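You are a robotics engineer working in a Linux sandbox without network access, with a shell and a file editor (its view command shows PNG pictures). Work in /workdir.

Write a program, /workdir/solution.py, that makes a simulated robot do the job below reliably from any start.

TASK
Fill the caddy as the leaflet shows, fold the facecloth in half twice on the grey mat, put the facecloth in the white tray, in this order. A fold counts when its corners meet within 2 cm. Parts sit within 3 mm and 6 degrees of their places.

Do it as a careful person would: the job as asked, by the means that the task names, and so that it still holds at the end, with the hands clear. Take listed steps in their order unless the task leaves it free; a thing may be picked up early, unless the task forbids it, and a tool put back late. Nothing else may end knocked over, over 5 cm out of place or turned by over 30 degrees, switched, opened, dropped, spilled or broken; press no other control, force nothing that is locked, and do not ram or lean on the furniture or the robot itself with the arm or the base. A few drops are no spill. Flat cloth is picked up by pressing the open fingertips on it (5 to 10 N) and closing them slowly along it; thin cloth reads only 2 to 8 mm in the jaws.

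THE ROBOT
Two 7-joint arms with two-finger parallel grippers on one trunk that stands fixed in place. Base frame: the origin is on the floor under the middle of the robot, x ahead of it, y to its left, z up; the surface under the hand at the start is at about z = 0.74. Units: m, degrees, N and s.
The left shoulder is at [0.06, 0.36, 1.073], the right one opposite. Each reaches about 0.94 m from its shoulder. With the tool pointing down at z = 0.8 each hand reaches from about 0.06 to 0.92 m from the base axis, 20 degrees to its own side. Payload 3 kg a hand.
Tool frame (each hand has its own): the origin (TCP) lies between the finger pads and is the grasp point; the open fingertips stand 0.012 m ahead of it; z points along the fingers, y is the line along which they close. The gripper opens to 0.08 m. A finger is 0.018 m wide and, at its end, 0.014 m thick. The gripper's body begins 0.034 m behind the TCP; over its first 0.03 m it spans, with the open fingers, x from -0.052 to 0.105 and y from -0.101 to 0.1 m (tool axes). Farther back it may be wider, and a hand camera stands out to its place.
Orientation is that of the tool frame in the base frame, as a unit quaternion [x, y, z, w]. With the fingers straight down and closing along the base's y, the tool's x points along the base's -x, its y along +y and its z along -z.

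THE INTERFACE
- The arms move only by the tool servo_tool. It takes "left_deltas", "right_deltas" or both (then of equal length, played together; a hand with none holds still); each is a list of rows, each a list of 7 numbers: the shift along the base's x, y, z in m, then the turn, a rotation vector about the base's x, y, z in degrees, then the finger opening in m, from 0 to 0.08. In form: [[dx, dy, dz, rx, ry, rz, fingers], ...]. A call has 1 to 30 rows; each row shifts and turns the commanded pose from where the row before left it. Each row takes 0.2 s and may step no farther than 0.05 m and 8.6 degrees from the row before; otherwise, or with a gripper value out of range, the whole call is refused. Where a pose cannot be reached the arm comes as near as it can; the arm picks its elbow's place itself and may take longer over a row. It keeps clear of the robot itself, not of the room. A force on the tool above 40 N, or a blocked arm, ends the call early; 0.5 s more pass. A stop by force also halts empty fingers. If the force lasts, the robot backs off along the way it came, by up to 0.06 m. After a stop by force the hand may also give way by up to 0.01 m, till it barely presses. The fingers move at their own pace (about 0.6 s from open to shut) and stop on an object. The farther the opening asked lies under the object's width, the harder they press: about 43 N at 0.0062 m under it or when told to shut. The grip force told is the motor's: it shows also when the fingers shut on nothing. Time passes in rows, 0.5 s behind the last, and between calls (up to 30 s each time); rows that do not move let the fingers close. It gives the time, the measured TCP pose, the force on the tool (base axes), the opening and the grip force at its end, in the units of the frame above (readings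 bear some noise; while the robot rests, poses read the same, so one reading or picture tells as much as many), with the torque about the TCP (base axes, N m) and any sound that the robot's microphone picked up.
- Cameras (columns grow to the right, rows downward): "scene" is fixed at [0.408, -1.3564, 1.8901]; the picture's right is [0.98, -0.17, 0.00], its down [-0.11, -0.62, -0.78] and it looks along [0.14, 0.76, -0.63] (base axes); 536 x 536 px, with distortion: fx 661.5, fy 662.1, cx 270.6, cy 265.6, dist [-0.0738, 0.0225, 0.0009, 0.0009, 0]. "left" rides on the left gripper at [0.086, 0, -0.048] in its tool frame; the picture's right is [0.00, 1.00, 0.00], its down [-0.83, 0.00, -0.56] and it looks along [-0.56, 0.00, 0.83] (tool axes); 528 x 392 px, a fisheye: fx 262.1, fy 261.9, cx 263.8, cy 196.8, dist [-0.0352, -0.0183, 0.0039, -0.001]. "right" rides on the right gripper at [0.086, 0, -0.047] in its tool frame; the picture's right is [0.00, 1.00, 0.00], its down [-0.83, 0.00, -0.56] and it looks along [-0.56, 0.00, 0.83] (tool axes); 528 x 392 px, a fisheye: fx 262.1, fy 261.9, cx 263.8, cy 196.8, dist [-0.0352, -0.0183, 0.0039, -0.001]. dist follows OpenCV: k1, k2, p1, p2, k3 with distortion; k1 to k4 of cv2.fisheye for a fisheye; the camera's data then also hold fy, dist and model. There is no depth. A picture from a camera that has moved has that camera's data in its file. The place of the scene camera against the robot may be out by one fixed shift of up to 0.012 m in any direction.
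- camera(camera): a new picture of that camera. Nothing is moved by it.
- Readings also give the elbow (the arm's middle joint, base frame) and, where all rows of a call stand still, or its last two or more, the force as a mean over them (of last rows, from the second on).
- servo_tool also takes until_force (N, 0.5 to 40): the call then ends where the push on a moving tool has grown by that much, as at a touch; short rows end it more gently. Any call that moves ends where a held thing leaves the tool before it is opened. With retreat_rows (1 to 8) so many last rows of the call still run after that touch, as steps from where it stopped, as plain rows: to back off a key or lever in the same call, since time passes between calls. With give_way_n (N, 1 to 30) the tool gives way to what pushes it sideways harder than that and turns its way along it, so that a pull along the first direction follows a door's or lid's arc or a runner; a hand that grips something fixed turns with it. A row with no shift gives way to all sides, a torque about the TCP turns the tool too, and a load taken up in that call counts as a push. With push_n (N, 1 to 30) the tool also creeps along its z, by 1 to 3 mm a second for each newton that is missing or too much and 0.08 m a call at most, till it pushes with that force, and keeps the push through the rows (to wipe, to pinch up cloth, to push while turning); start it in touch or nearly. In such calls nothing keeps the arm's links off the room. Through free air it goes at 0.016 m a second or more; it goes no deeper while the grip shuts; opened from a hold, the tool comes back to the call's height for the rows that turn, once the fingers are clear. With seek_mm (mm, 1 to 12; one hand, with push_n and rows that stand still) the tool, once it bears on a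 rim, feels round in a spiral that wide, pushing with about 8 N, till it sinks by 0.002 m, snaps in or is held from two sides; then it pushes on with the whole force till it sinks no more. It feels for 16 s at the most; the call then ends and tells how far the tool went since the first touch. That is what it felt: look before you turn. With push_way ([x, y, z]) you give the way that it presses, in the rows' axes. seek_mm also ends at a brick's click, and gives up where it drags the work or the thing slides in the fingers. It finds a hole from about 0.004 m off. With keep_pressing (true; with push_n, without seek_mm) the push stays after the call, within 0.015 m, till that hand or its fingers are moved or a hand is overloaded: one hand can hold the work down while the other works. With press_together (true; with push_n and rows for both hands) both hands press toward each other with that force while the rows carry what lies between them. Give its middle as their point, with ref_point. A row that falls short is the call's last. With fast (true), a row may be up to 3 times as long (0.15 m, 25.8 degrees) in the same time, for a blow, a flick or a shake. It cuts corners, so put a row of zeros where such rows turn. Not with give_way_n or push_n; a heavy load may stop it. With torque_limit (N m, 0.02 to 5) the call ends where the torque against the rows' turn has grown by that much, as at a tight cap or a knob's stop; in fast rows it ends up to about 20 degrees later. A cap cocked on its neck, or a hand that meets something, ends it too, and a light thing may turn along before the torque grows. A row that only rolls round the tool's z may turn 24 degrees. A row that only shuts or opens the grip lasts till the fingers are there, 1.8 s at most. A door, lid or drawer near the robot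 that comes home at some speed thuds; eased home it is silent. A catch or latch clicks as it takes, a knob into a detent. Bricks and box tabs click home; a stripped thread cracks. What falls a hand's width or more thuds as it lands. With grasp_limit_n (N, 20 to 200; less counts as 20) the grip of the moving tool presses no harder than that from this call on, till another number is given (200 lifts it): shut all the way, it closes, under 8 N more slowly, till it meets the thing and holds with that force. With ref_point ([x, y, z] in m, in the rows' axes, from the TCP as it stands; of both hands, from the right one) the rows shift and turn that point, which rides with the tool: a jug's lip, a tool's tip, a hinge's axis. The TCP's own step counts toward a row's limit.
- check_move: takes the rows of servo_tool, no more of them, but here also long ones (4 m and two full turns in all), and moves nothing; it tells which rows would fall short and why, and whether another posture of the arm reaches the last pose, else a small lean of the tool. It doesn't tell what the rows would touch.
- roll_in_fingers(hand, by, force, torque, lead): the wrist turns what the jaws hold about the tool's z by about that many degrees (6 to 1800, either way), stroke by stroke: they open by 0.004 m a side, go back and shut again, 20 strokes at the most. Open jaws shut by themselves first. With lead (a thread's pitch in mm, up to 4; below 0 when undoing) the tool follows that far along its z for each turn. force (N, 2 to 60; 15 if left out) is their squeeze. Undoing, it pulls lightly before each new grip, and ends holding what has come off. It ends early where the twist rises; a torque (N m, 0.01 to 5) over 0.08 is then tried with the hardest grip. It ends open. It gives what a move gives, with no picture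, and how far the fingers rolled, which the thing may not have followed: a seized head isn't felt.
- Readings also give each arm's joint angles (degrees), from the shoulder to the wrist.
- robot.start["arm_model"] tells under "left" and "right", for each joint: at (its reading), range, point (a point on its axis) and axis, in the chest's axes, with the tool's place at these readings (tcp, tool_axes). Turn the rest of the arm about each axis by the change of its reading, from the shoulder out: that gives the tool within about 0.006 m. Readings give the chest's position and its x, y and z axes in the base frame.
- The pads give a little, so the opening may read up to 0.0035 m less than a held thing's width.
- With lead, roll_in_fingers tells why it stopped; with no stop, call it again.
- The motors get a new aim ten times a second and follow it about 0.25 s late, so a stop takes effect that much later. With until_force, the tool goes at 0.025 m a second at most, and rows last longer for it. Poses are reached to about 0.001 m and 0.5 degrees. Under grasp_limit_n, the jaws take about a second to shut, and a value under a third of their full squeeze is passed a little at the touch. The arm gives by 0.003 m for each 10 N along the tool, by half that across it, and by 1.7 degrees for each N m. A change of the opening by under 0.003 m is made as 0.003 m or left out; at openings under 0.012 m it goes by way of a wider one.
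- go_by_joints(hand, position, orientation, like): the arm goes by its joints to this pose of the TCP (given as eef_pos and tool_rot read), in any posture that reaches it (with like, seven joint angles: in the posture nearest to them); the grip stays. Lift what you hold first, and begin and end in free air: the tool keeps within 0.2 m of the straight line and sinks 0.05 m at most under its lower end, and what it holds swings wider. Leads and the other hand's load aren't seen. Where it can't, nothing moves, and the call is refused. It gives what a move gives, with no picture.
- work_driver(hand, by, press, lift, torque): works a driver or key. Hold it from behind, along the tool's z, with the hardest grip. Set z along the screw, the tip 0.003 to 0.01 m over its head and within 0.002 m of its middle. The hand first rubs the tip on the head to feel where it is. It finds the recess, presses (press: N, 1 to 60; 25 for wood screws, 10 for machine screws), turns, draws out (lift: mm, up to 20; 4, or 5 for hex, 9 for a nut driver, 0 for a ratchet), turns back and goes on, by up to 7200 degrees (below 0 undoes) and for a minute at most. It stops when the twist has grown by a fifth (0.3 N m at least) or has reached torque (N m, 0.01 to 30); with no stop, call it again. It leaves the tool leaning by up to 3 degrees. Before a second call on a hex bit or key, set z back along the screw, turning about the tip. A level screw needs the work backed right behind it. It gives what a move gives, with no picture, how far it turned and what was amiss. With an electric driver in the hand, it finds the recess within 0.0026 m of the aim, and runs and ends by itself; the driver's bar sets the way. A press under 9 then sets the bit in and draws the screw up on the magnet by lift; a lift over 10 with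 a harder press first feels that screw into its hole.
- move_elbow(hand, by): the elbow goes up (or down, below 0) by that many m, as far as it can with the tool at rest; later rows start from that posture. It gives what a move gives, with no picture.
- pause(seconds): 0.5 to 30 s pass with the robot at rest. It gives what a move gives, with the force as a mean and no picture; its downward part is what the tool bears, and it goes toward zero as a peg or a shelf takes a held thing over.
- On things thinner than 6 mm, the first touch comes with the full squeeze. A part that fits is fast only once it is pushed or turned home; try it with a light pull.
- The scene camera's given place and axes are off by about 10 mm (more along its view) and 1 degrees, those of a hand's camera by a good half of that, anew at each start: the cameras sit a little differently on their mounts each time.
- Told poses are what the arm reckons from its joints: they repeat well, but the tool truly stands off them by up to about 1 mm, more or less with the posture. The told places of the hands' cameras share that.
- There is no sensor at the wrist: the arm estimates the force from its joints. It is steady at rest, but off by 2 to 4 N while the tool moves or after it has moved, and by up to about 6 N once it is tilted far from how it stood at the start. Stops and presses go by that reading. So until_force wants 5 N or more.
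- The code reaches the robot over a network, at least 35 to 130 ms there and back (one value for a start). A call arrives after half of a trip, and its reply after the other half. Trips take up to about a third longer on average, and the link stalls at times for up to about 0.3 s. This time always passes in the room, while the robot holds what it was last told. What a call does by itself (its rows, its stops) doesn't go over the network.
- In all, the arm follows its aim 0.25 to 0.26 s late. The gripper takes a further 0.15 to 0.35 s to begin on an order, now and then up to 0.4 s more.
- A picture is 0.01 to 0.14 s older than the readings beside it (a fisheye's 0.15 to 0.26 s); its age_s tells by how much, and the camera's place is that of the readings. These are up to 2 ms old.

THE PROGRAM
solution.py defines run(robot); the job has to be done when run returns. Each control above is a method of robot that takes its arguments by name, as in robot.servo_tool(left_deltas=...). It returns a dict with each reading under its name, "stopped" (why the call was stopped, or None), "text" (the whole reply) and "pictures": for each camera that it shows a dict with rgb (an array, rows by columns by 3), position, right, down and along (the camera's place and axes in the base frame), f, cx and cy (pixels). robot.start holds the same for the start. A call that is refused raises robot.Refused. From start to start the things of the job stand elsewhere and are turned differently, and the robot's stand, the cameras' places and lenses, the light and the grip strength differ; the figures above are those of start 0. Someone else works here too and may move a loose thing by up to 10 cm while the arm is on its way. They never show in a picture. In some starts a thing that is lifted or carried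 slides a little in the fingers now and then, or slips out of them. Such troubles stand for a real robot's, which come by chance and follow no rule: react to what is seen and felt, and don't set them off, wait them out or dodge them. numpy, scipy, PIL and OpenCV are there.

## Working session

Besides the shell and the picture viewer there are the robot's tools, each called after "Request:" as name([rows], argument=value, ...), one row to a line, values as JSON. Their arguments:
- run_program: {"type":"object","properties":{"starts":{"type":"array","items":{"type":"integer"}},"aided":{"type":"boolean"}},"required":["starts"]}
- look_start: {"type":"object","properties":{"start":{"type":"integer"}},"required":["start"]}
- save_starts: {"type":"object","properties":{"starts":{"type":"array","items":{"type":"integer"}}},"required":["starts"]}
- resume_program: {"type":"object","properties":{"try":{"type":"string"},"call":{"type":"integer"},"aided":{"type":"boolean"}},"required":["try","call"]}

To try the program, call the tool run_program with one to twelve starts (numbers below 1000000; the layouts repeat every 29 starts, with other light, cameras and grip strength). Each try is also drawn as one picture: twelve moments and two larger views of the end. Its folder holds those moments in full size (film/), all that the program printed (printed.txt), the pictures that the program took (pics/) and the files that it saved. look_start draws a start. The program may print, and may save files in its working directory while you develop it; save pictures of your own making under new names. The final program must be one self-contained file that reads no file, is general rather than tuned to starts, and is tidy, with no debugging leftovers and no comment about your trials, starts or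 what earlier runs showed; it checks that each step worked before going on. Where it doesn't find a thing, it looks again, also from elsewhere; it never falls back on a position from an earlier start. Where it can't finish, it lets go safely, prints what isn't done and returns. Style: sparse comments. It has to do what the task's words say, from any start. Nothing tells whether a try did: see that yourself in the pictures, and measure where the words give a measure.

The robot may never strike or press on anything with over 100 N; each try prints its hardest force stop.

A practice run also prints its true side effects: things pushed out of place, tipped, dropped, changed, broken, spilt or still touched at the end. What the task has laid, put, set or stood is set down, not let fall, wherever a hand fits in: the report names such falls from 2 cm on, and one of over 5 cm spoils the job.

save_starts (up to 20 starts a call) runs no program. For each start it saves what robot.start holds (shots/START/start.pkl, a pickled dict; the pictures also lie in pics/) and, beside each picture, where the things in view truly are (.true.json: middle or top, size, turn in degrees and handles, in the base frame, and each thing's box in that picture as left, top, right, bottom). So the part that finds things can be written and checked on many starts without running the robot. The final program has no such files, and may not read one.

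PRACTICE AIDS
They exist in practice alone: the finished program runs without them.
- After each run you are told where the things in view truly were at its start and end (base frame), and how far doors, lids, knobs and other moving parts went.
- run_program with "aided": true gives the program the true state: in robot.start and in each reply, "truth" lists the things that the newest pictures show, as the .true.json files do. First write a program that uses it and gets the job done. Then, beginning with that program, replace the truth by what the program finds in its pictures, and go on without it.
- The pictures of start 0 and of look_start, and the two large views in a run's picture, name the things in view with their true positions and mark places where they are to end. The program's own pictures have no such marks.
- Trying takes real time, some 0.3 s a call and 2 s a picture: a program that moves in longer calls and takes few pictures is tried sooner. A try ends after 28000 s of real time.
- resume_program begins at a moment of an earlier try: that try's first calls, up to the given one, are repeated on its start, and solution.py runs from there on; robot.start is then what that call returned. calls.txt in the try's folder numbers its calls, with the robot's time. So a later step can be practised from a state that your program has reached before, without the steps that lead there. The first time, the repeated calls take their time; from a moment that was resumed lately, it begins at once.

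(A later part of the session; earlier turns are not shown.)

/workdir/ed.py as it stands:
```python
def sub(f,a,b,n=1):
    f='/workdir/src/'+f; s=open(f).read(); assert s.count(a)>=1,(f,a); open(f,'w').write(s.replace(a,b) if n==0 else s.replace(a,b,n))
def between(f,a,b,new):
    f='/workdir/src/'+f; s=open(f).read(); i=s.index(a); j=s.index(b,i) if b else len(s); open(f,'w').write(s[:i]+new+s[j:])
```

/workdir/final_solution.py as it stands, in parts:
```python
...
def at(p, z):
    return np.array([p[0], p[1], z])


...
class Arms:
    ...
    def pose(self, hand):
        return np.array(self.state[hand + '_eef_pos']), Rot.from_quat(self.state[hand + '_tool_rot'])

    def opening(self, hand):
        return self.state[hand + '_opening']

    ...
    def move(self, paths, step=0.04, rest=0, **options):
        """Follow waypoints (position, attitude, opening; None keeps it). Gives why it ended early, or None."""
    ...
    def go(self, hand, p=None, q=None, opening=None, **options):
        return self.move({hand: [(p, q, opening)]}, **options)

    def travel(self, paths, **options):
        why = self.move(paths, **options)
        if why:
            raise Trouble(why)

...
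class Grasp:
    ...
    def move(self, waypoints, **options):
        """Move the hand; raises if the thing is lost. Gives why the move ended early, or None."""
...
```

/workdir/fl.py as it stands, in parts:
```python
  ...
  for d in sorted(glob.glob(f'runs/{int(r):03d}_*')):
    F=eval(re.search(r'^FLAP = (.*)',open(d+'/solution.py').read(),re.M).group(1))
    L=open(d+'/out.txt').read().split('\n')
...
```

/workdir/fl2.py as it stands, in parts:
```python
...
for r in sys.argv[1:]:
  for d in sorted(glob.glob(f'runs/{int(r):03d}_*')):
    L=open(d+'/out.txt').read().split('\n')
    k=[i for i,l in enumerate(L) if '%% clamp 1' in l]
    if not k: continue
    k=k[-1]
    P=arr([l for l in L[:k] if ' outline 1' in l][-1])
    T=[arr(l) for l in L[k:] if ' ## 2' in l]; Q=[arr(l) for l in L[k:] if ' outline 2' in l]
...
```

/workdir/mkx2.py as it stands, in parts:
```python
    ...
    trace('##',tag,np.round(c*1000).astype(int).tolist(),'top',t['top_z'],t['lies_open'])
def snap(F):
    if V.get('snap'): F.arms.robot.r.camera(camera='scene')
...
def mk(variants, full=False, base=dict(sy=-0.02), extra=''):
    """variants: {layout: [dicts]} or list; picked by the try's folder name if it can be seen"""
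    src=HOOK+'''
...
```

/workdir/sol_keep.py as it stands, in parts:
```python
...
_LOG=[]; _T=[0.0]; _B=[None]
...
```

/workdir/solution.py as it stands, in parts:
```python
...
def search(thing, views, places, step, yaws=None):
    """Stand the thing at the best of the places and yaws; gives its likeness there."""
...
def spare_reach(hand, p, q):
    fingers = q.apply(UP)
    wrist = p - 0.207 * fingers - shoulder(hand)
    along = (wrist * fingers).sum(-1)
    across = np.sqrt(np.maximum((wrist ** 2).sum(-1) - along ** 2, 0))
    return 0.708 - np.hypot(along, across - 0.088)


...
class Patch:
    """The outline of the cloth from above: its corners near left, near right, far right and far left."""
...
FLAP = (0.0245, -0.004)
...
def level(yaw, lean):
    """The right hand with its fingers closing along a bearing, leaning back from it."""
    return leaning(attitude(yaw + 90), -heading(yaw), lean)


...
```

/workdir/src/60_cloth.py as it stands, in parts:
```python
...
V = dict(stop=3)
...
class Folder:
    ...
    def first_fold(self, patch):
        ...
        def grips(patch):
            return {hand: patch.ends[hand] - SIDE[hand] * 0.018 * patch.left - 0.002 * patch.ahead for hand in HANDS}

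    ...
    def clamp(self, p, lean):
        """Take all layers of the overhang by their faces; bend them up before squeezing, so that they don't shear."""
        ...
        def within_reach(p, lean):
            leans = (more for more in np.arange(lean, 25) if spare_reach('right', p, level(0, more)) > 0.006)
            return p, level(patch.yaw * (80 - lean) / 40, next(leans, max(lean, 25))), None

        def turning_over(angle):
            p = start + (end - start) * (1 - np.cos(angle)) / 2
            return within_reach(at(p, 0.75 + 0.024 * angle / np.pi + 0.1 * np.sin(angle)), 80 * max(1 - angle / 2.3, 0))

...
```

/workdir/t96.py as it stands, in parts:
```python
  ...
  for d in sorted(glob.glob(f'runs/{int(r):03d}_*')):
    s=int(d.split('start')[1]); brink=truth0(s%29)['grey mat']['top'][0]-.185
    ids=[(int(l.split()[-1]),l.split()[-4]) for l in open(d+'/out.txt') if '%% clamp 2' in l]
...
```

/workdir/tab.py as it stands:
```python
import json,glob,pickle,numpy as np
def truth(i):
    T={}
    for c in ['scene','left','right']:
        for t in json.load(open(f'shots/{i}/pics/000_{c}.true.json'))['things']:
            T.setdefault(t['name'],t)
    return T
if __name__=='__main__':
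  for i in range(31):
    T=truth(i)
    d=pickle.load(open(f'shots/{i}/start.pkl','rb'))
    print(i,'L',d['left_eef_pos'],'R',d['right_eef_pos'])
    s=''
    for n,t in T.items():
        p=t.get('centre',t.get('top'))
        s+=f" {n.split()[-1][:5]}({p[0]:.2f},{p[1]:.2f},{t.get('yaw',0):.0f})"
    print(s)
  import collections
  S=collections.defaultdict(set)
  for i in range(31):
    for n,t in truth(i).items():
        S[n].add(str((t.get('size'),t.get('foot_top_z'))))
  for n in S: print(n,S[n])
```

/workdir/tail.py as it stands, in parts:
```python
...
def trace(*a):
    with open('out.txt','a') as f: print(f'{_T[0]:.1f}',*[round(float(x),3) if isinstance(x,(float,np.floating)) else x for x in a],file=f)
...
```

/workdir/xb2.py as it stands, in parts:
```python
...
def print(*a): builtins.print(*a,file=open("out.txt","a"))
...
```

```bash
cd /workdir && python3 fl2.py 97 98 100 | tail -15; sed -n 160,200p src/60_cloth.py
```

```text
[  5.8  16.6 153.4 161.9 155.2 153.2   4.7   9.7  19.5   3.7] [3.3 3.5 1.2 1.8 1.3 2.5 2.7 2.2 3.2 4.1]
[[ 0.64  0.64  0.04  0.52  0.39  0.78  1.    0.69  0.91  0.86]
 [ 0.49  0.42  0.    0.35 -0.15  0.54  0.69  1.    0.86  0.83]
 [ 0.67  0.62  0.09  0.51  0.18  0.71  0.91  0.86  1.    0.9 ]
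 [ 0.52  0.62 -0.03  0.53  0.14  0.62  0.86  0.83  0.9   1.  ]]
[0] [ 1.16 -3.46] 3.1
[1] [  0.91 -11.56] 3.1
[2] [-0.13 23.19] 4.22
[0, 2] [  1.25  -0.8  118.79] 2.97
[0, 1, 2, 3] [ 7.800e-01  4.000e-01  1.000e-02  3.400e-01 -6.439e+01] 2.71
[4, 5] [  -0.23    1.1  -129.  ] 3.28
[0, 4, 5] [  0.9   -0.12   0.32 -31.82] 3.07
[6] [ 1.32 -2.4 ] 2.15
[7] [  1.57 -11.52] 2.38
[8] [  1.18 -19.25] 1.85
        raise Trouble("the facecloth could not be slid to the table's edge")

    def clamp(self, p, lean):
        """Take all layers of the overhang by their faces; bend them up before squeezing, so that they don't shear."""
        arms, before = self.arms, p - (0.045, 0, 0)
        way_in = [(at(p, 0.95), level(0, 0), 0.08), (at(before, 0.9), level(0, 80), None), (before, None, None)]
        arms.travel({'right': way_in})
        arms.travel({'right': [(p, None, None)]}, step=0.015)
        arms.move({'right': [(None, None, opening) for opening in np.linspace(0.07, 0.03, 6)]}, rest=1)
        bend = []
        for angle in np.arange(17, 91 - lean, 7):
            cos, sin = heading(angle)
            by = 0.04 * (np.radians(angle) - sin) + 0.016 * (1 - cos), 0, 0.04 * (1 - cos) + 0.012 * sin
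            bend.append((p + by, level(0, 90 - angle), None))
        arms.travel({'right': bend}, rest=1)
        arms.go('right', opening=0, rest=4)
        peek(self, 'right', 'clamp', 0)
        if arms.opening('right') < 0.0033 * self.folds or (bend and self.layer_left(p)):
            self.misses += 1
            arms.move({'right': [(None, None, 0.03), *bend[::-1], (p, level(0, 80), 0.08)]}, step=0.015, rest=3)
            arms.move({'right': [(before, None, None), *way_in[1::-1]]}, step=0.02)
            raise Trouble('not all layers of the facecloth were caught')
        self.misses = 0

    def layer_left(self, p):
        """Whether a layer still lies over the table's edge, beside the hand that has bent the others up."""
        points = np.linspace((self.brink - 0.008, p[1] - 0.04), (self.brink - 0.008, p[1] - 0.015), 8)
        share, seen = cloth_seen(self.arms.look('right'), points, TABLE)
        return (share * seen).mean() > 0.3

    def second_fold(self, patch):
        """Turn the strip so that one end overhangs the table's edge, and bring that end over onto the other."""
        arms = self.arms
        places = np.linspace(self.mat[1], self.mat[1] - 0.095, 20).clip(-0.12)
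        spare = [spare_reach('right', np.array([self.brink + 0.262, y + 0.02, 0.8]), attitude()) for y in places]
        patch = self.slide_out(patch, 90, places[np.argmax(np.minimum(spare, 0.01))], 0.035)
        near, far = patch.corners[[0, 3]]
        start, along = np.array([self.brink - 0.016, patch.corners[:2, 1].mean() + 0.02]), unit(far - near)
        aside = np.array([-along[1], along[0]])
        end = far - ((start - near) @ along + FLAP[0]) * along + ((start - near) @ aside + FLAP[1]) * aside
```

```bash
cd /workdir && cat > fl3.py <<'E'
import glob,re,sys,numpy as np
import importlib.util
sp=importlib.util.spec_from_file_location('S','good_099.py'); S=importlib.util.module_from_spec(sp); sp.loader.exec_module(S)
from tab import truth
def arr(l): return np.array(eval(l[l.index('[['):l.index(']]')+2]),float)
out=[]
for r in sys.argv[1:]:
  for d in sorted(glob.glob(f'runs/{int(r):03d}_*')):
    F=eval(re.search(r'^FLAP = (.*)',open(d+'/solution.py').read(),re.M).group(1))
    L=open(d+'/out.txt').read().split('\n')
    k=[i for i,l in enumerate(L) if '%% clamp 1' in l]
    if not k: continue
    k=k[-1]; s=int(d.split('start')[1])
    P=arr([l for l in L[:k] if ' outline 1' in l][-1]); T=arr([l for l in L[:k] if ' ## 1' in l][-1]); C=arr(L[k])
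    m=[l for l in L[k:] if ' ## 2' in l]
    if not m: continue
    M=arr(m[0]); tcp=T[0]-C[0,:2]
    o=(M-M[3])[1:3,0].mean()-1000*(0.0245-F[0])
    end=np.array([P[3,0]-42,tcp[1],774])/1000
    lean=next((a for a in range(25) if S.spare_reach('right',end,S.level(0,a))>0.006),25)
    out.append((o,'%s L%d mat%s y%.0f lean %d yaw %.1f len %d %d w %d %d c0-c3 %s c1-c2 %s depth %s z %s op %s nearerr %.1f %.1f far %.1f moved %s %s'%(d[5:8]+'_'+str(s),s%29,truth(s%29)['grey mat']['top'][:2] if 'grey mat' in truth(s%29) else '',tcp[1],lean,S.Patch(P/1000).yaw,T[0,0]-T[1,0],T[3,0]-T[2,0],P[0,1]-P[1,1],P[3,1]-P[2,1],(T[0]-T[3]).astype(int),(T[1]-T[2]).astype(int),C[1:3,0].astype(int),C[1:3,2].astype(int),L[k].split()[-4],P[0,0]-T[1,0],P[1,0]-T[1,0],P[3,0]-T[0,0],(M[0]-T[0]).astype(int),(M[3]-T[3]).astype(int))))
for o,l in sorted(out): print('%.1f'%o,l)
E
python3 fl3.py 96 97 98 100
```

```text
-1.0 097_335 L16 mat[0.695, -0.06] y-45 lean 0 yaw 3.1 len 294 293 w 133 143 c0-c3 [ 1 12] c1-c2 [0 5] depth [-15 -17] z [-3 -7] op 5.3 nearerr 0.7 2.8 far 1.5 moved [ 0 -1] [0 0]
-0.5 096_324 L5 mat[0.695, 0.04] y-32 lean 0 yaw 1.0 len 292 289 w 133 143 c0-c3 [ 3 11] c1-c2 [0 4] depth [-13 -16] z [ 1 -3] op 5.0 nearerr 0.2 -1.7 far 1.4 moved [1 0] [1 0]
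0.0 098_2006 L5 mat[0.695, 0.04] y-27 lean 0 yaw 0.5 len 290 290 w 133 143 c0-c3 [ 2 14] c1-c2 [2 5] depth [-12 -15] z [ 1 -4] op 5.1 nearerr -1.1 -5.4 far 1.3 moved [1 0] [0 0]
1.0 096_328 L9 mat[0.695, -0.06] y-42 lean 0 yaw 1.2 len 297 295 w 133 143 c0-c3 [ 3 13] c1-c2 [1 5] depth [-15 -18] z [-4 -9] op 5.3 nearerr 0.2 -0.7 far 0.1 moved [0 0] [0 0]
1.0 096_335 L16 mat[0.695, -0.06] y-44 lean 0 yaw 3.1 len 294 294 w 134 143 c0-c3 [ 0 13] c1-c2 [0 5] depth [-17 -19] z [-4 -8] op 5.3 nearerr 0.5 1.1 far 1.7 moved [0 1] [-1  1]
1.0 098_2010 L9 mat[0.695, -0.06] y-45 lean 0 yaw 1.9 len 297 294 w 134 142 c0-c3 [ 4 12] c1-c2 [1 5] depth [-16 -20] z [-5 -9] op 5.2 nearerr 0.5 0.4 far 1.2 moved [-1 -1] [0 0]
1.5 097_328 L9 mat[0.695, -0.06] y-41 lean 0 yaw 0.8 len 298 296 w 133 143 c0-c3 [ 3 11] c1-c2 [1 4] depth [-14 -17] z [-4 -8] op 5.3 nearerr 0.9 -0.2 far 0.6 moved [0 1] [-1  0]
1.5 098_2001 L0 mat[0.695, -0.06] y-45 lean 0 yaw 1.3 len 298 297 w 134 143 c0-c3 [ 2 10] c1-c2 [1 4] depth [-13 -16] z [-5 -9] op 5.1 nearerr 1.2 1.3 far 2.9 moved [0 0] [-1  0]
2.0 096_343 L24 mat[0.695, -0.11] y-91 lean 0 yaw 1.2 len 297 296 w 135 143 c0-c3 [ 3 13] c1-c2 [2 7] depth [-16 -18] z [ 4 -1] op 5.3 nearerr 1.1 -0.6 far 1.8 moved [-1  0] [-1  0]
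2.0 098_2008 L7 mat[0.695, -0.16] y-103 lean 0 yaw 0.5 len 298 294 w 133 142 c0-c3 [ 4 10] c1-c2 [0 4] depth [-17 -19] z [-2 -6] op 5.1 nearerr -0.7 1.3 far 0.6 moved [ 0 -1] [0 0]
2.0 098_2012 L11 mat[0.695, 0.04] y-29 lean 0 yaw 0.2 len 292 291 w 133 144 c0-c3 [ 3 12] c1-c2 [2 6] depth [-12 -16] z [ 2 -1] op 5.0 nearerr -0.2 -4.6 far 0.8 moved [0 0] [0 0]
2.5 097_338 L19 mat[0.695, -0.16] y-108 lean 0 yaw 1.9 len 297 295 w 134 143 c0-c3 [ 2 12] c1-c2 [0 4] depth [-19 -20] z [-3 -8] op 4.9 nearerr 0.4 3.3 far 0.9 moved [-2  1] [-2  1]
2.5 098_2004 L3 mat[0.695, -0.11] y-88 lean 0 yaw 0.9 len 297 295 w 135 143 c0-c3 [ 3 11] c1-c2 [1 6] depth [-14 -18] z [-6 -9] op 5.4 nearerr 1.2 -0.9 far 2.1 moved [1 0] [0 0]
3.0 096_344 L25 mat[0.695, -0.11] y-92 lean 0 yaw 1.5 len 297 296 w 136 143 c0-c3 [ 4 11] c1-c2 [3 6] depth [-13 -17] z [-5 -8] op 5.5 nearerr -0.4 -2.3 far 1.5 moved [0 0] [-1  1]
3.0 100_3007 L20 mat[0.745, 0.04] y-28 lean 4 yaw 1.3 len 289 287 w 131 143 c0-c3 [ 2 14] c1-c2 [0 4] depth [-15 -17] z [ 1 -4] op 5.1 nearerr 0.6 -1.7 far 1.1 moved [-12   1] [-12   1]
3.0 098_2003 L2 mat[0.695, -0.01] y-28 lean 0 yaw 0.8 len 290 287 w 132 143 c0-c3 [ 3 12] c1-c2 [0 4] depth [-15 -18] z [ 1 -3] op 5.3 nearerr -1.1 -4.9 far 1.7 moved [0 0] [0 0]
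3.0 098_2011 L10 mat[0.695, -0.06] y-41 lean 0 yaw 1.0 len 297 296 w 136 143 c0-c3 [ 4 13] c1-c2 [3 7] depth [-15 -19] z [-5 -8] op 5.6 nearerr 1.3 -2.5 far 3.6 moved [0 0] [ 0 -1]
3.5 098_2007 L6 mat[0.695, -0.06] y-40 lean 0 yaw 1.0 len 297 295 w 135 143 c0-c3 [ 4 12] c1-c2 [2 7] depth [-15 -18] z [ 2 -2] op 5.5 nearerr 1.4 -2.4 far 1.7 moved [0 0] [0 0]
4.0 100_3008 L21 mat[0.695, -0.01] y-34 lean 0 yaw 0.5 len 293 291 w 132 142 c0-c3 [ 3 11] c1-c2 [1 5] depth [-13 -16] z [-1 -5] op 5.0 nearerr 1.1 -1.9 far 2.1 moved [0 0] [0 0]
4.5 097_326 L7 mat[0.695, -0.16] y-106 lean 0 yaw 1.2 len 298 296 w 135 144 c0-c3 [ 3 12] c1-c2 [1 5] depth [-17 -19] z [-4 -8] op 5.0 nearerr 1.2 1.7 far 1.4 moved [-1  0] [-1  0]
4.5 097_343 L24 mat[0.695, -0.11] y-94 lean 0 yaw 1.4 len 297 295 w 133 143 c0-c3 [ 3 12] c1-c2 [1 4] depth [-17 -20] z [-5 -9] op 5.1 nearerr 1.7 2.9 far 1.9 moved [-1  1] [-1  1]
5.0 096_338 L19 mat[0.695, -0.16] y-110 lean 0 yaw 1.7 len 297 295 w 134 142 c0-c3 [ 2 12] c1-c2 [0 5] depth [-19 -20] z [-3 -8] op 4.9 nearerr 1.1 3.5 far 1.5 moved [-2  1] [-2  1]
5.0 098_2005 L4 mat[0.745, -0.06] y-93 lean 0 yaw 0.5 len 291 288 w 131 142 c0-c3 [ 3 13] c1-c2 [0 5] depth [-15 -17] z [ 0 -4] op 5.3 nearerr 1.1 -2.6 far 0.7 moved [-1  0] [-1  0]
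5.0 098_2009 L8 mat[0.745, 0.04] y-33 lean 3 yaw 1.7 len 291 289 w 131 144 c0-c3 [ 2 12] c1-c2 [0 3] depth [-15 -17] z [-2 -6] op 5.0 nearerr -1.0 -0.3 far 0.7 moved [-2  0] [-2  0]
5.5 100_3002 L15 mat[0.695, -0.06] y-46 lean 0 yaw 2.2 len 296 294 w 133 142 c0-c3 [ 2 12] c1-c2 [0 5] depth [-19 -20] z [-4 -9] op 4.9 nearerr 1.4 2.9 far 1.5 moved [-1  1] [-1  0]
5.5 100_3004 L17 mat[0.745, -0.01] y-79 lean 0 yaw 0.4 len 291 289 w 132 144 c0-c3 [ 3 13] c1-c2 [1 6] depth [-14 -17] z [4 0] op 5.3 nearerr 1.2 -1.7 far 0.6 moved [-1  0] [-2  0]
6.0 100_3010 L23 mat[0.695, 0.04] y-31 lean 0 yaw 0.6 len 291 288 w 131 143 c0-c3 [ 3 12] c1-c2 [0 3] depth [-16 -19] z [-2 -6] op 5.0 nearerr -1.1 -2.8 far 0.7 moved [ 0 -1] [0 0]
6.5 096_322 L3 mat[0.695, -0.11] y-94 lean 0 yaw 0.7 len 297 296 w 133 143 c0-c3 [ 3 10] c1-c2 [2 4] depth [-16 -19] z [-4 -8] op 4.9 nearerr 0.2 0.8 far 2.1 moved [-1  1] [-2  1]
7.0 097_322 L3 mat[0.695, -0.11] y-91 lean 0 yaw 0.6 len 298 296 w 135 143 c0-c3 [ 4 13] c1-c2 [2 7] depth [-16 -18] z [ 2 -1] op 5.1 nearerr 1.0 -3.2 far 0.9 moved [-2  1] [-1  1]
7.0 097_344 L25 mat[0.695, -0.11] y-91 lean 0 yaw 0.6 len 298 296 w 134 143 c0-c3 [ 3 12] c1-c2 [1 4] depth [-16 -19] z [-5 -9] op 5.5 nearerr -0.1 0.2 far 2.3 moved [-3  2] [-3  2]
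7.5 096_326 L7 mat[0.695, -0.16] y-106 lean 0 yaw 1.4 len 298 295 w 135 143 c0-c3 [ 3 12] c1-c2 [0 6] depth [-18 -20] z [-3 -7] op 5.0 nearerr 1.6 2.6 far 1.7 moved [-2  1] [-2  1]
7.5 097_324 L5 mat[0.695, 0.04] y-27 lean 0 yaw 0.8 len 290 288 w 135 143 c0-c3 [ 5 11] c1-c2 [ 3 10] depth [ -9 -14] z [13  0] op 4.8 nearerr -0.8 -6.5 far 1.2 moved [ 0 -1] [ 0 -1]
10.0 100_3001 L14 mat[0.695, -0.16] y-103 lean 0 yaw 0.7 len 298 296 w 133 142 c0-c3 [ 3 11] c1-c2 [1 4] depth [-17 -19] z [-3 -7] op 5.0 nearerr 2.8 3.2 far 1.6 moved [-2  1] [-2  1]
```

```bash
cd /workdir && cp -r src src_old7 && cat ed.py && grep -n "^V = " src/60_cloth.py && sed -n 200,218p src/60_cloth.py && grep -A14 "%% clamp 1" runs/100_start3007/out.txt | cut -c1-170
```

```text
def sub(f,a,b,n=1):
    f='/workdir/src/'+f; s=open(f).read(); assert s.count(a)>=1,(f,a); open(f,'w').write(s.replace(a,b) if n==0 else s.replace(a,b,n))
def between(f,a,b,new):
    f='/workdir/src/'+f; s=open(f).read(); i=s.index(a); j=s.index(b,i) if b else len(s); open(f,'w').write(s[:i]+new+s[j:])
10:V = dict(stop=3)

        def within_reach(p, lean):
            leans = (more for more in np.arange(lean, 25) if spare_reach('right', p, level(0, more)) > 0.006)
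            return p, level(patch.yaw * (80 - lean) / 40, next(leans, max(lean, 25))), None

        def turning_over(angle):
            p = start + (end - start) * (1 - np.cos(angle)) / 2
            return within_reach(at(p, 0.75 + 0.024 * angle / np.pi + 0.1 * np.sin(angle)), 80 * max(1 - angle / 2.3, 0))

        self.clamp(at(start, 0.747), 80)
        arms.travel({'right': [turning_over(angle) for angle in np.radians([*range(15, 151, 15), 162, 172, 180])]},
                    step=0.02, rest=2)
        arms.go('right', opening=0.035, rest=3)
        arms.move({'right': [within_reach(at(end + 0.03 * along, 0.814), 0)]}, step=0.012)
        self.centre, self.folds = patch.middle + 0.075 * patch.ahead, 2

    def laying(self, patch, grip):
        """The poses that lay the hanging cloth down square in the middle of the tray, its spine first."""
        tray = self.bench.tray
137.6 %% clamp 1 [[278, 59, 1], [-15, 47, 1], [-17, 41, -4], [276, 45, -4]] 5.1 37.4 -0.9 16
150.8   pic 17 call 64 outline 
150.8 outline 2 [[665.2, 23.3], [681.4, -121.0], [839.2, -107.9], [817.9, 33.2]] [155.7 143.9] 5.81
150.8 ## 2 [[810, 32], [816, 31], [806, 28], [808, 18]] top 0.774 0.28
153.3   pic 18 call 66 into_tray 
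153.3 off 174.19 [157.9   2.7]
161.8   call 70 press r [0.751, -0.0429, 0.7673] F[0.2, -0.3, 6.9] op0.0696 g0.1 
168.4   call 71 drag r [0.7234, -0.0417, 0.7672] F[5.5, -0.1, 8.3] op0.0693 g0.0 
174.5   call 72 drag r [0.5855, -0.0391, 0.7654] F[3.9, 1.1, 6.5] op0.0699 g0.3 
180.0   pic 19 call 75 outline 
180.0 outline 2 [[515.8, 26.0], [522.2, -101.9], [672.6, -107.9], [671.0, 31.6]] [152.8 133.7] 0.759
180.0 ## 2 [[527, -108], [521, -109], [528, -107], [533, -95]] top 0.772 0.26
180.0 off -0.759 [1.2 1.8]
194.9   pic 20 call 81 peek 
194.9 %% clamp 2 [[-1, -30, 23], [4, -25, 31], [10, -25, 23], [-5, -21, 9]] 9.6 36.7 -1.3 20
```

```bash
cd /workdir && python3 - <<'E'
from ed import *
sub('60_cloth.py',"V = dict(stop=3)","V = dict(stop=3, ga=-0.002, step=0.02, slack=0, short=0, flap=0.0245)")
sub('60_cloth.py',"- 0.002 * patch.ahead for hand","+ V['ga'] * patch.ahead for hand")
sub('60_cloth.py',"@ along + FLAP[0])","@ along + V['flap'])")
between('60_cloth.py',"        def turning_over(angle):","        arms.move({'right': [within_reach(at(end + 0.03","""        def turning_over(angle):
            share = (1 - np.cos(angle)) / 2
            p = start + (end - V['short'] * along - start) * share + V['slack'] * along * np.sin(angle) * (1 - share)
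            return within_reach(at(p, 0.75 + 0.024 * angle / np.pi + 0.1 * np.sin(angle)), 80 * max(1 - angle / 2.3, 0))

        self.clamp(at(start, 0.747), 80)
        arms.travel({'right': [turning_over(angle) for angle in np.radians(range(15, 91, 15))]}, step=V['step'])
        where(self, 'top')
        arms.travel({'right': [turning_over(angle) for angle in np.radians([*range(105, 151, 15), 162, 172, 180])]},
                    step=V['step'], rest=2)
        where(self, 'down')
        if V['short']:
            arms.travel({'right': [within_reach(at(end, 0.774), 0)]}, step=0.003, rest=2)
        where(self, 'end')
        arms.go('right', opening=0.035, rest=3)
        where(self, 'open')
""")
sub('60_cloth.py',"        self.centre, self.folds = patch.middle + 0.075","        where(self, 'away')\n        self.centre, self.folds = patch.middle + 0.075")
s=open('mkx2.py').read()
s=s.replace("def snap(F):","""def where(F,tag):
    t=[t for t in _LOG[-1]['truth'] or [] if t['name']=='facecloth']
    if t: trace('@@',tag,np.round(np.array(t[0]['own_corners'])*1000).astype(int).tolist(),np.round(F.arms.pose('right')[0]*1000,1).tolist(),round(F.arms.opening('right')*1000,1),t[0]['middle'])
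def snap(F):""")
open('mkx2.py','w').write(s)
E
sed -n 286,305p src/60_cloth.py
python3 -c "
from mkx2 import mk
A=dict(step=0.01,slack=0.01,ga=-0.0045); C=dict(step=0.01,slack=0.005,short=0.018,ga=-0.0045)
mk({14:A,7:C,3:A,19:C,5:A,9:C,16:A,20:C,23:A,17:C},base=dict(stop=2))"; python3 -c "
for l in (14,7,3,19,5,9,16,20,23,17): print(l+29*14,end=', ')"
```

```text
        for attempt in range(V.get('n', 12)):
            bench.park('left')
            if self.arms.is_twisted('right'):
                bench.park('right')
            if self.is_in_tray():
                return
            patch = self.outline()
            if self.folds >= V['stop']: return
            try:
                if self.folds or attempt > 4 or not self.arrange(patch):
                    (self.first_fold, self.second_fold, self.into_tray)[self.folds](patch)
            except Trouble as trouble:
                trace('TROUBLE', trouble)
                if V.get('quit'): return
                bench.let_go()
        raise Trouble('the facecloth could not be taken')
420, 413, 409, 425, 411, 415, 422, 426, 429, 423, 
```

Request:
run_program(starts=[3001,413,409,425,411,415,422,3007,3010,423], aided=true)

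```text
start 3001: the program ran to its end; ended at 143 s after 59 calls; force stops 0; side effects: mc towel is still touched; picture: runs/103_start3001/film.png
truly, at the start (base frame, m): manicure caddy middle [0.82, 0.175, 0.752], turned -93.0 degrees; hand mist bottle middle [0.655, 0.064, 0.783], turned -158.0 degrees; cotton pad jar middle [0.716, 0.367, 0.765], turned -76.0 degrees; buffer block middle [0.652, 0.151, 0.782], turned -165.0 degrees; hand balm tub middle [0.641, 0.231, 0.766], turned -68.0 degrees; finger bowl middle [0.56, 0.382, 0.757], turned -40.0 degrees; cuticle oil dropper middle [0.583, 0.189, 0.775], turned -34.0 degrees; scrubbing brush middle [0.574, 0.106, 0.752], turned -91.0 degrees; wooden jar lid middle [0.655, -0.453, 0.753], turned -117.0 degrees; facecloth middle [0.706, -0.186, 0.743], its own corners [[0.537, -0.055, 0.743], [0.584, -0.352, 0.743], [0.865, -0.313, 0.743], [0.818, -0.016, 0.744]], 100% lying open; grey mat top [0.695, -0.16, 0.74], turned -90.0 degrees; tray top [0.832, -0.497, 0.744], turned -96.0 degrees
truly, at the end (base frame, m): manicure caddy middle [0.82, 0.175, 0.752], turned -93.0 degrees; hand mist bottle middle [0.655, 0.064, 0.783], turned -158.0 degrees; cotton pad jar middle [0.716, 0.367, 0.765], turned -76.0 degrees; buffer block middle [0.652, 0.151, 0.782], turned -165.0 degrees; finger bowl middle [0.56, 0.382, 0.757], turned -40.0 degrees; cuticle oil dropper middle [0.583, 0.189, 0.775], turned -34.0 degrees; scrubbing brush middle [0.574, 0.106, 0.752], turned -91.0 degrees; wooden jar lid middle [0.655, -0.453, 0.753], turned -117.0 degrees; facecloth middle [0.661, -0.114, 0.777], its own corners [[0.779, -0.044, 0.749], [0.613, -0.055, 0.877], [0.608, -0.062, 0.878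], [0.776, -0.053, 0.743]], 31% lying open; grey mat top [0.695, -0.16, 0.74], turned -90.0 degrees; tray top [0.832, -0.497, 0.744], turned -96.0 degrees; manicure leaflet middle [1.038, -0.103, 0.873], turned -94.0 degrees
                                                        ~~~~^^^^^^^^^^
KeyError: 'middle'

start 413: the program ran to its end; ended at 136 s after 59 calls; force stops 0; side effects: mc towel is still touched; picture: runs/103_start413/film.png
truly, at the start (base frame, m): manicure caddy middle [0.803, 0.163, 0.752], turned 81.0 degrees; hand mist bottle middle [0.731, 0.386, 0.783], turned -117.0 degrees; cotton pad jar middle [0.666, 0.211, 0.765], turned 91.0 degrees; buffer block middle [0.659, 0.341, 0.782], turned -15.0 degrees; hand balm tub middle [0.634, 0.101, 0.766], turned 119.0 degrees; finger bowl middle [0.569, 0.308, 0.757], turned 112.0 degrees; cuticle oil dropper middle [0.639, 0.275, 0.775], turned -141.0 degrees; scrubbing brush middle [0.569, 0.164, 0.752], turned -78.0 degrees; wooden jar lid middle [0.664, -0.465, 0.753], turned 122.0 degrees; facecloth middle [0.719, -0.202, 0.743], its own corners [[0.572, -0.046, 0.743], [0.573, -0.347, 0.743], [0.856, -0.352, 0.743], [0.856, -0.051, 0.744]], 100% lying open; grey mat top [0.695, -0.16, 0.74], turned -90.0 degrees; tray top [0.84, -0.488, 0.744], turned -106.0 degrees
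truly, at the end (base frame, m): manicure caddy middle [0.803, 0.163, 0.752], turned 81.0 degrees; hand mist bottle middle [0.731, 0.386, 0.783], turned -117.0 degrees; cotton pad jar middle [0.666, 0.211, 0.765], turned 91.0 degrees; buffer block middle [0.659, 0.341, 0.782], turned -15.0 degrees; hand balm tub middle [0.634, 0.101, 0.766], turned 119.0 degrees; finger bowl middle [0.569, 0.308, 0.757], turned 112.0 degrees; cuticle oil dropper middle [0.639, 0.275, 0.775], turned -141.0 degrees; scrubbing brush middle [0.569, 0.164, 0.752], turned -78.0 degrees; wooden jar lid middle [0.664, -0.465, 0.753], turned 122.0 degrees; facecloth middle [0.654, -0.116, 0.775], its own corners [[0.778, -0.047, 0.749], [0.596, -0.06, 0.871], [0.587, -0.07, 0.867], [0.774, -0.056, 0.743]], 33% lying open; grey mat top [0.695, -0.16, 0.74], turned -90.0 degrees; tray top [0.84, -0.488, 0.744], turned -106.0 degrees; manicure leaflet middle [1.049, 0.013, 0.873], turned -79.0 degrees
                                                        ~~~~^^^^^^^^^^
KeyError: 'middle'

start 409: the program ran to its end; ended at 136 s after 59 calls; force stops 0; side effects: mc towel is still touched; picture: runs/103_start409/film.png
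truly, at the start (base frame, m): manicure caddy middle [0.776, 0.211, 0.752], turned -96.0 degrees; hand mist bottle middle [0.568, 0.383, 0.783], turned 156.0 degrees; cotton pad jar middle [0.571, 0.227, 0.765], turned 38.0 degrees; buffer block middle [0.747, 0.382, 0.782], turned 96.0 degrees; hand balm tub middle [0.645, 0.261, 0.766], turned 168.0 degrees; finger bowl middle [0.561, 0.314, 0.757], turned -100.0 degrees; cuticle oil dropper middle [0.657, 0.135, 0.775], turned 173.0 degrees; scrubbing brush middle [0.562, 0.109, 0.752], turned -53.0 degrees; wooden jar lid middle [0.581, -0.396, 0.753], turned -5.0 degrees; facecloth middle [0.739, -0.105, 0.743], its own corners [[0.591, 0.05, 0.743], [0.594, -0.252, 0.743], [0.878, -0.254, 0.743], [0.874, 0.047, 0.744]], 100% lying open; grey mat top [0.695, -0.11, 0.74], turned -90.0 degrees; tray top [0.822, -0.437, 0.744], turned -79.0 degrees; white tray middle [0.822, -0.437, 0.755], turned -79.0 degrees
truly, at the end (base frame, m): manicure caddy middle [0.776, 0.211, 0.752], turned -96.0 degrees; hand mist bottle middle [0.568, 0.383, 0.783], turned 156.0 degrees; cotton pad jar middle [0.571, 0.227, 0.765], turned 38.0 degrees; buffer block middle [0.747, 0.382, 0.782], turned 96.0 degrees; hand balm tub middle [0.645, 0.261, 0.766], turned 168.0 degrees; finger bowl middle [0.561, 0.314, 0.757], turned -100.0 degrees; cuticle oil dropper middle [0.657, 0.135, 0.775], turned 173.0 degrees; scrubbing brush middle [0.562, 0.109, 0.752], turned -53.0 degrees; wooden jar lid middle [0.581, -0.396, 0.753], turned -5.0 degrees; facecloth middle [0.662, -0.101, 0.775], its own corners [[0.78, -0.03, 0.749], [0.618, -0.038, 0.871], [0.613, -0.048, 0.872], [0.776, -0.041, 0.743]], 32% lying open; grey mat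 top [0.695, -0.11, 0.74], turned -90.0 degrees; tray top [0.822, -0.437, 0.744], turned -79.0 degrees; white tray middle [0.822, -0.437, 0.755], turned -79.0 degrees; manicure leaflet middle [1.049, -0.035, 0.873], turned -92.0 degrees
                                                        ~~~~^^^^^^^^^^
KeyError: 'middle'

start 425: the program ran to its end; ended at 136 s after 59 calls; force stops 0; side effects: mc towel is still touched; picture: runs/103_start425/film.png
truly, at the start (base frame, m): manicure caddy middle [0.801, 0.151, 0.752], turned -94.0 degrees; hand mist bottle middle [0.829, 0.358, 0.783], turned 142.0 degrees; cotton pad jar middle [0.59, 0.208, 0.765], turned -98.0 degrees; buffer block middle [0.675, 0.191, 0.782], turned -67.0 degrees; hand balm tub middle [0.643, 0.285, 0.766], turned -86.0 degrees; finger bowl middle [0.515, 0.296, 0.757], turned 120.0 degrees; cuticle oil dropper middle [0.714, 0.328, 0.775], turned 121.0 degrees; scrubbing brush middle [0.621, 0.051, 0.752], turned -73.0 degrees; wooden jar lid middle [0.615, -0.397, 0.753], turned 50.0 degrees; facecloth middle [0.713, -0.152, 0.743], its own corners [[0.592, 0.024, 0.743], [0.547, -0.273, 0.743], [0.826, -0.321, 0.743], [0.87, -0.023, 0.744]], 100% lying open; grey mat top [0.695, -0.16, 0.74], turned -90.0 degrees; tray top [0.792, -0.474, 0.744], turned -102.0 degrees; white tray middle [0.792, -0.474, 0.755], turned -102.0 degrees
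truly, at the end (base frame, m): manicure caddy middle [0.801, 0.151, 0.752], turned -94.0 degrees; hand mist bottle middle [0.829, 0.358, 0.783], turned 142.0 degrees; cotton pad jar middle [0.59, 0.208, 0.765], turned -98.0 degrees; buffer block middle [0.675, 0.191, 0.782], turned -67.0 degrees; hand balm tub middle [0.643, 0.285, 0.766], turned -86.0 degrees; finger bowl middle [0.515, 0.296, 0.757], turned 120.0 degrees; cuticle oil dropper middle [0.714, 0.328, 0.775], turned 121.0 degrees; scrubbing brush middle [0.621, 0.051, 0.752], turned -72.0 degrees; facecloth middle [0.655, -0.114, 0.776], its own corners [[0.776, -0.044, 0.749], [0.592, -0.059, 0.873], [0.588, -0.068, 0.871], [0.774, -0.053, 0.743]], 32% lying open; grey mat top [0.695, -0.16, 0.74], turned -90.0 degrees; tray top [0.792, -0.474, 0.744], turned -102.0 degrees; white tray middle [0.792, -0.474, 0.755], turned -102.0 degrees; manicure leaflet middle [1.032, 0.021, 0.873], turned -101.0 degrees
                                                        ~~~~^^^^^^^^^^
KeyError: 'middle'

start 411: the program ran to its end; ended at 143 s after 60 calls; force stops 0; side effects: mc towel is still touched; picture: runs/103_start411/film.png
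truly, at the start (base frame, m): manicure caddy middle [0.818, 0.366, 0.752], turned -85.0 degrees; hand mist bottle middle [0.643, 0.298, 0.783], turned 116.0 degrees; cotton pad jar middle [0.635, 0.431, 0.765], turned -77.0 degrees; buffer block middle [0.594, 0.527, 0.782], turned -106.0 degrees; hand balm tub middle [0.557, 0.369, 0.766], turned -144.0 degrees; finger bowl middle [0.58, 0.612, 0.757], turned 117.0 degrees; cuticle oil dropper middle [0.561, 0.285, 0.775], turned 55.0 degrees; scrubbing brush middle [0.808, 0.573, 0.752], turned -81.0 degrees; wooden jar lid middle [0.584, -0.189, 0.753], turned -175.0 degrees; facecloth middle [0.741, 0.045, 0.743], its own corners [[0.599, 0.205, 0.743], [0.59, -0.096, 0.743], [0.873, -0.11, 0.743], [0.882, 0.191, 0.744]], 100% lying open; grey mat top [0.695, 0.04, 0.74], turned -90.0 degrees; tray top [0.77, -0.32, 0.744], turned -68.0 degrees; white tray middle [0.77, -0.32, 0.755], turned -68.0 degrees
truly, at the end (base frame, m): manicure caddy middle [0.818, 0.366, 0.752], turned -85.0 degrees; hand mist bottle middle [0.643, 0.298, 0.783], turned 116.0 degrees; cotton pad jar middle [0.635, 0.431, 0.765], turned -77.0 degrees; buffer block middle [0.594, 0.527, 0.782], turned -106.0 degrees; hand balm tub middle [0.557, 0.369, 0.766], turned -144.0 degrees; finger bowl middle [0.58, 0.612, 0.757], turned 117.0 degrees; cuticle oil dropper middle [0.561, 0.285, 0.775], turned 55.0 degrees; scrubbing brush middle [0.808, 0.573, 0.752], turned -81.0 degrees; wooden jar lid middle [0.584, -0.189, 0.753], turned -175.0 degrees; facecloth middle [0.659, -0.043, 0.776], its own corners [[0.774, 0.029, 0.749], [0.612, 0.021, 0.871], [0.608, 0.013, 0.869], [0.77, 0.018, 0.743]], 32% lying open; grey mat top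 [0.695, 0.04, 0.74], turned -90.0 degrees; white tray middle [0.77, -0.32, 0.755], turned -68.0 degrees; manicure leaflet middle [1.028, 0.144, 0.873], turned -87.0 degrees
                                                        ~~~~^^^^^^^^^^
KeyError: 'middle'

start 415: the program ran to its end; ended at 133 s after 59 calls; force stops 0; side effects: mc towel is still touched; picture: runs/103_start415/film.png
truly, at the start (base frame, m): manicure caddy middle [0.823, 0.326, 0.752], turned 90.0 degrees; hand mist bottle middle [0.581, 0.398, 0.783], turned 177.0 degrees; cotton pad jar middle [0.674, 0.418, 0.765], turned -111.0 degrees; buffer block middle [0.714, 0.274, 0.782], turned 125.0 degrees; hand balm tub middle [0.787, 0.144, 0.766], turned -58.0 degrees; finger bowl middle [0.676, 0.145, 0.757], turned 105.0 degrees; cuticle oil dropper middle [0.591, 0.186, 0.775], turned -161.0 degrees; scrubbing brush middle [0.592, 0.309, 0.752], turned 111.0 degrees; wooden jar lid middle [0.555, -0.436, 0.753], turned -141.0 degrees; facecloth middle [0.734, -0.079, 0.743], its own corners [[0.598, 0.086, 0.743], [0.578, -0.214, 0.743], [0.861, -0.238, 0.743], [0.88, 0.062, 0.744]], 100% lying open; grey mat top [0.695, -0.06, 0.74], turned -90.0 degrees; tray top [0.739, -0.363, 0.744], turned -74.0 degrees
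truly, at the end (base frame, m): manicure caddy middle [0.823, 0.326, 0.752], turned 90.0 degrees; hand mist bottle middle [0.581, 0.398, 0.783], turned 177.0 degrees; cotton pad jar middle [0.674, 0.418, 0.765], turned -111.0 degrees; buffer block middle [0.714, 0.274, 0.782], turned 125.0 degrees; hand balm tub middle [0.787, 0.144, 0.766], turned -58.0 degrees; finger bowl middle [0.676, 0.145, 0.757], turned 105.0 degrees; cuticle oil dropper middle [0.591, 0.186, 0.775], turned -161.0 degrees; scrubbing brush middle [0.592, 0.309, 0.752], turned 111.0 degrees; wooden jar lid middle [0.555, -0.436, 0.753], turned -141.0 degrees; facecloth middle [0.657, -0.052, 0.777], its own corners [[0.779, 0.019, 0.749], [0.599, 0.009, 0.872], [0.587, -0.003, 0.87], [0.775, 0.008, 0.743]], 33% lying open; grey mat top [0.695, -0.06, 0.74], turned -90.0 degrees; white tray middle [0.739, -0.363, 0.755], turned -74.0 degrees; manicure leaflet middle [1.056, 0.05, 0.873], turned -93.0 degrees
                                                        ~~~~^^^^^^^^^^
KeyError: 'middle'

start 422: the program ran to its end; ended at 134 s after 59 calls; force stops 0; side effects: mc towel is still touched; picture: runs/103_start422/film.png
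truly, at the start (base frame, m): manicure caddy middle [0.752, 0.221, 0.752], turned 92.0 degrees; hand mist bottle middle [0.841, 0.385, 0.783], turned 78.0 degrees; cotton pad jar middle [0.812, 0.491, 0.765], turned -120.0 degrees; buffer block middle [0.749, 0.4, 0.782], turned 4.0 degrees; hand balm tub middle [0.564, 0.354, 0.766], turned 49.0 degrees; finger bowl middle [0.578, 0.503, 0.757], turned -29.0 degrees; cuticle oil dropper middle [0.62, 0.294, 0.775], turned -128.0 degrees; scrubbing brush middle [0.598, 0.151, 0.752], turned 126.0 degrees; wooden jar lid middle [0.593, -0.416, 0.753], turned -78.0 degrees; facecloth middle [0.707, -0.082, 0.743], its own corners [[0.543, 0.056, 0.743], [0.579, -0.243, 0.743], [0.861, -0.215, 0.743], [0.826, 0.083, 0.744]], 100% lying open; grey mat top [0.695, -0.06, 0.74], turned -90.0 degrees; tray top [0.788, -0.383, 0.744], turned -72.0 degrees; white tray middle [0.788, -0.383, 0.755], turned -72.0 degrees
truly, at the end (base frame, m): manicure caddy middle [0.752, 0.221, 0.752], turned 92.0 degrees; hand mist bottle middle [0.841, 0.385, 0.783], turned 78.0 degrees; cotton pad jar middle [0.812, 0.491, 0.765], turned -120.0 degrees; buffer block middle [0.749, 0.4, 0.782], turned 4.0 degrees; hand balm tub middle [0.564, 0.354, 0.766], turned 49.0 degrees; finger bowl middle [0.578, 0.503, 0.757], turned -29.0 degrees; cuticle oil dropper middle [0.62, 0.294, 0.775], turned -128.0 degrees; scrubbing brush middle [0.598, 0.151, 0.752], turned 126.0 degrees; wooden jar lid middle [0.593, -0.416, 0.753], turned -78.0 degrees; facecloth middle [0.662, -0.048, 0.777], its own corners [[0.774, 0.03, 0.749], [0.607, 0.009, 0.871], [0.595, -0.004, 0.868], [0.774, 0.019, 0.743]], 30% lying open; grey mat top [0.695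, -0.06, 0.74], turned -90.0 degrees; manicure leaflet middle [0.993, 0.052, 0.873], turned -96.0 degrees; white tray middle [0.788, -0.383, 0.755], turned -72.0 degrees
                                                        ~~~~^^^^^^^^^^
KeyError: 'middle'

start 3007: the program ran to its end; ended at 140 s after 60 calls; force stops 0; side effects: mc towel is still touched; picture: runs/103_start3007/film.png
truly, at the start (base frame, m): manicure caddy middle [0.846, 0.371, 0.752], turned 89.0 degrees; hand mist bottle middle [0.745, 0.457, 0.783], turned -81.0 degrees; cotton pad jar middle [0.789, 0.578, 0.765], turned 2.0 degrees; buffer block middle [0.651, 0.233, 0.782], turned -4.0 degrees; hand balm tub middle [0.715, 0.239, 0.766], turned -69.0 degrees; finger bowl middle [0.62, 0.525, 0.757], turned 3.0 degrees; cuticle oil dropper middle [0.676, 0.429, 0.775], turned 143.0 degrees; scrubbing brush middle [0.673, 0.369, 0.752], turned 167.0 degrees; wooden jar lid middle [0.614, -0.297, 0.753], turned -117.0 degrees; facecloth middle [0.769, 0.021, 0.743], its own corners [[0.63, 0.184, 0.743], [0.615, -0.117, 0.743], [0.898, -0.136, 0.743], [0.913, 0.164, 0.744]], 100% lying open; grey mat top [0.745, 0.04, 0.74], turned -90.0 degrees; tray top [0.787, -0.31, 0.744], turned -93.0 degrees
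truly, at the end (base frame, m): manicure caddy middle [0.846, 0.371, 0.752], turned 89.0 degrees; hand mist bottle middle [0.745, 0.457, 0.783], turned -81.0 degrees; cotton pad jar middle [0.789, 0.578, 0.765], turned 2.0 degrees; buffer block middle [0.651, 0.233, 0.782], turned -4.0 degrees; hand balm tub middle [0.715, 0.239, 0.766], turned -69.0 degrees; finger bowl middle [0.62, 0.525, 0.757], turned 3.0 degrees; cuticle oil dropper middle [0.676, 0.429, 0.775], turned 143.0 degrees; scrubbing brush middle [0.673, 0.369, 0.752], turned 167.0 degrees; wooden jar lid middle [0.614, -0.297, 0.753], turned -117.0 degrees; facecloth middle [0.705, -0.042, 0.775], its own corners [[0.823, 0.03, 0.749], [0.658, 0.022, 0.873], [0.653, 0.015, 0.872], [0.82, 0.019, 0.743]], 33% lying open; grey mat top [0.745, 0.04, 0.74], turned -90.0 degrees; tray top [0.787, -0.31, 0.744], turned -93.0 degrees; white tray middle [0.787, -0.31, 0.755], turned -93.0 degrees
                                                        ~~~~^^^^^^^^^^
KeyError: 'middle'

start 3010: the program ran to its end; ended at 141 s after 60 calls; force stops 0; side effects: mc towel is still touched; picture: runs/103_start3010/film.png
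truly, at the start (base frame, m): manicure caddy middle [0.792, 0.383, 0.752], turned -93.0 degrees; hand mist bottle middle [0.63, 0.521, 0.783], turned 171.0 degrees; cotton pad jar middle [0.652, 0.334, 0.765], turned -125.0 degrees; buffer block middle [0.659, 0.246, 0.782], turned -154.0 degrees; hand balm tub middle [0.665, 0.435, 0.766], turned 70.0 degrees; finger bowl middle [0.722, 0.555, 0.757], turned -92.0 degrees; cuticle oil dropper middle [0.56, 0.239, 0.775], turned 11.0 degrees; scrubbing brush middle [0.565, 0.346, 0.752], turned 65.0 degrees; wooden jar lid middle [0.611, -0.345, 0.753], turned -136.0 degrees; facecloth middle [0.733, 0.01, 0.743], its own corners [[0.574, 0.154, 0.743], [0.599, -0.146, 0.743], [0.882, -0.129, 0.743], [0.857, 0.171, 0.744]], 100% lying open; grey mat top [0.695, 0.04, 0.74], turned -90.0 degrees; tray top [0.809, -0.289, 0.744], turned -118.0 degrees
truly, at the end (base frame, m): manicure caddy middle [0.792, 0.383, 0.752], turned -93.0 degrees; hand mist bottle middle [0.63, 0.521, 0.783], turned 171.0 degrees; cotton pad jar middle [0.652, 0.334, 0.765], turned -125.0 degrees; buffer block middle [0.659, 0.246, 0.782], turned -154.0 degrees; hand balm tub middle [0.665, 0.435, 0.766], turned 70.0 degrees; finger bowl middle [0.722, 0.555, 0.757], turned -92.0 degrees; cuticle oil dropper middle [0.56, 0.239, 0.775], turned 11.0 degrees; scrubbing brush middle [0.565, 0.346, 0.752], turned 65.0 degrees; facecloth middle [0.658, -0.044, 0.777], its own corners [[0.774, 0.027, 0.749], [0.604, 0.017, 0.87], [0.598, 0.007, 0.868], [0.771, 0.016, 0.743]], 32% lying open; grey mat top [0.695, 0.04, 0.74], turned -90.0 degrees; tray top [0.809, -0.289, 0.744], turned -118.0 degrees; white tray middle [0.809, -0.289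, 0.755], turned -118.0 degrees
                                                        ~~~~^^^^^^^^^^
KeyError: 'middle'

start 423: the program ran to its end; ended at 136 s after 60 calls; force stops 0; side effects: mc towel is still touched; picture: runs/103_start423/film.png
truly, at the start (base frame, m): manicure caddy middle [0.835, 0.34, 0.752], turned -87.0 degrees; hand mist bottle middle [0.665, 0.371, 0.783], turned -71.0 degrees; cotton pad jar middle [0.675, 0.274, 0.765], turned -107.0 degrees; buffer block middle [0.804, 0.542, 0.782], turned 50.0 degrees; hand balm tub middle [0.689, 0.184, 0.766], turned -1.0 degrees; finger bowl middle [0.66, 0.518, 0.757], turned 9.0 degrees; cuticle oil dropper middle [0.766, 0.18, 0.775], turned -162.0 degrees; scrubbing brush middle [0.608, 0.403, 0.752], turned 86.0 degrees; wooden jar lid middle [0.663, -0.336, 0.753], turned -51.0 degrees; facecloth middle [0.773, -0.036, 0.743], its own corners [[0.626, 0.12, 0.743], [0.626, -0.181, 0.743], [0.91, -0.187, 0.743], [0.91, 0.114, 0.744]], 100% lying open; grey mat top [0.745, -0.01, 0.74], turned -90.0 degrees; tray top [0.857, -0.311, 0.744], turned -95.0 degrees; white tray middle [0.857, -0.311, 0.755], turned -95.0 degrees
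truly, at the end (base frame, m): manicure caddy middle [0.835, 0.34, 0.752], turned -87.0 degrees; hand mist bottle middle [0.665, 0.371, 0.783], turned -71.0 degrees; cotton pad jar middle [0.675, 0.274, 0.765], turned -107.0 degrees; buffer block middle [0.804, 0.542, 0.782], turned 50.0 degrees; hand balm tub middle [0.689, 0.184, 0.766], turned -1.0 degrees; finger bowl middle [0.66, 0.518, 0.757], turned 9.0 degrees; cuticle oil dropper middle [0.766, 0.18, 0.775], turned -162.0 degrees; scrubbing brush middle [0.608, 0.403, 0.752], turned 86.0 degrees; wooden jar lid middle [0.663, -0.336, 0.753], turned -51.0 degrees; facecloth middle [0.703, -0.096, 0.776], its own corners [[0.824, -0.026, 0.749], [0.648, -0.033, 0.87], [0.644, -0.042, 0.867], [0.821, -0.036, 0.743]], 33% lying open; grey mat top [0.745, -0.01, 0.74], turned -90.0 degrees; tray top [0.857, -0.311, 0.744], turned -95.0 degrees; white tray middle [0.857, -0.311, 0.755], turned -95.0 degrees
                                                        ~~~~^^^^^^^^^^
KeyError: 'middle'
```

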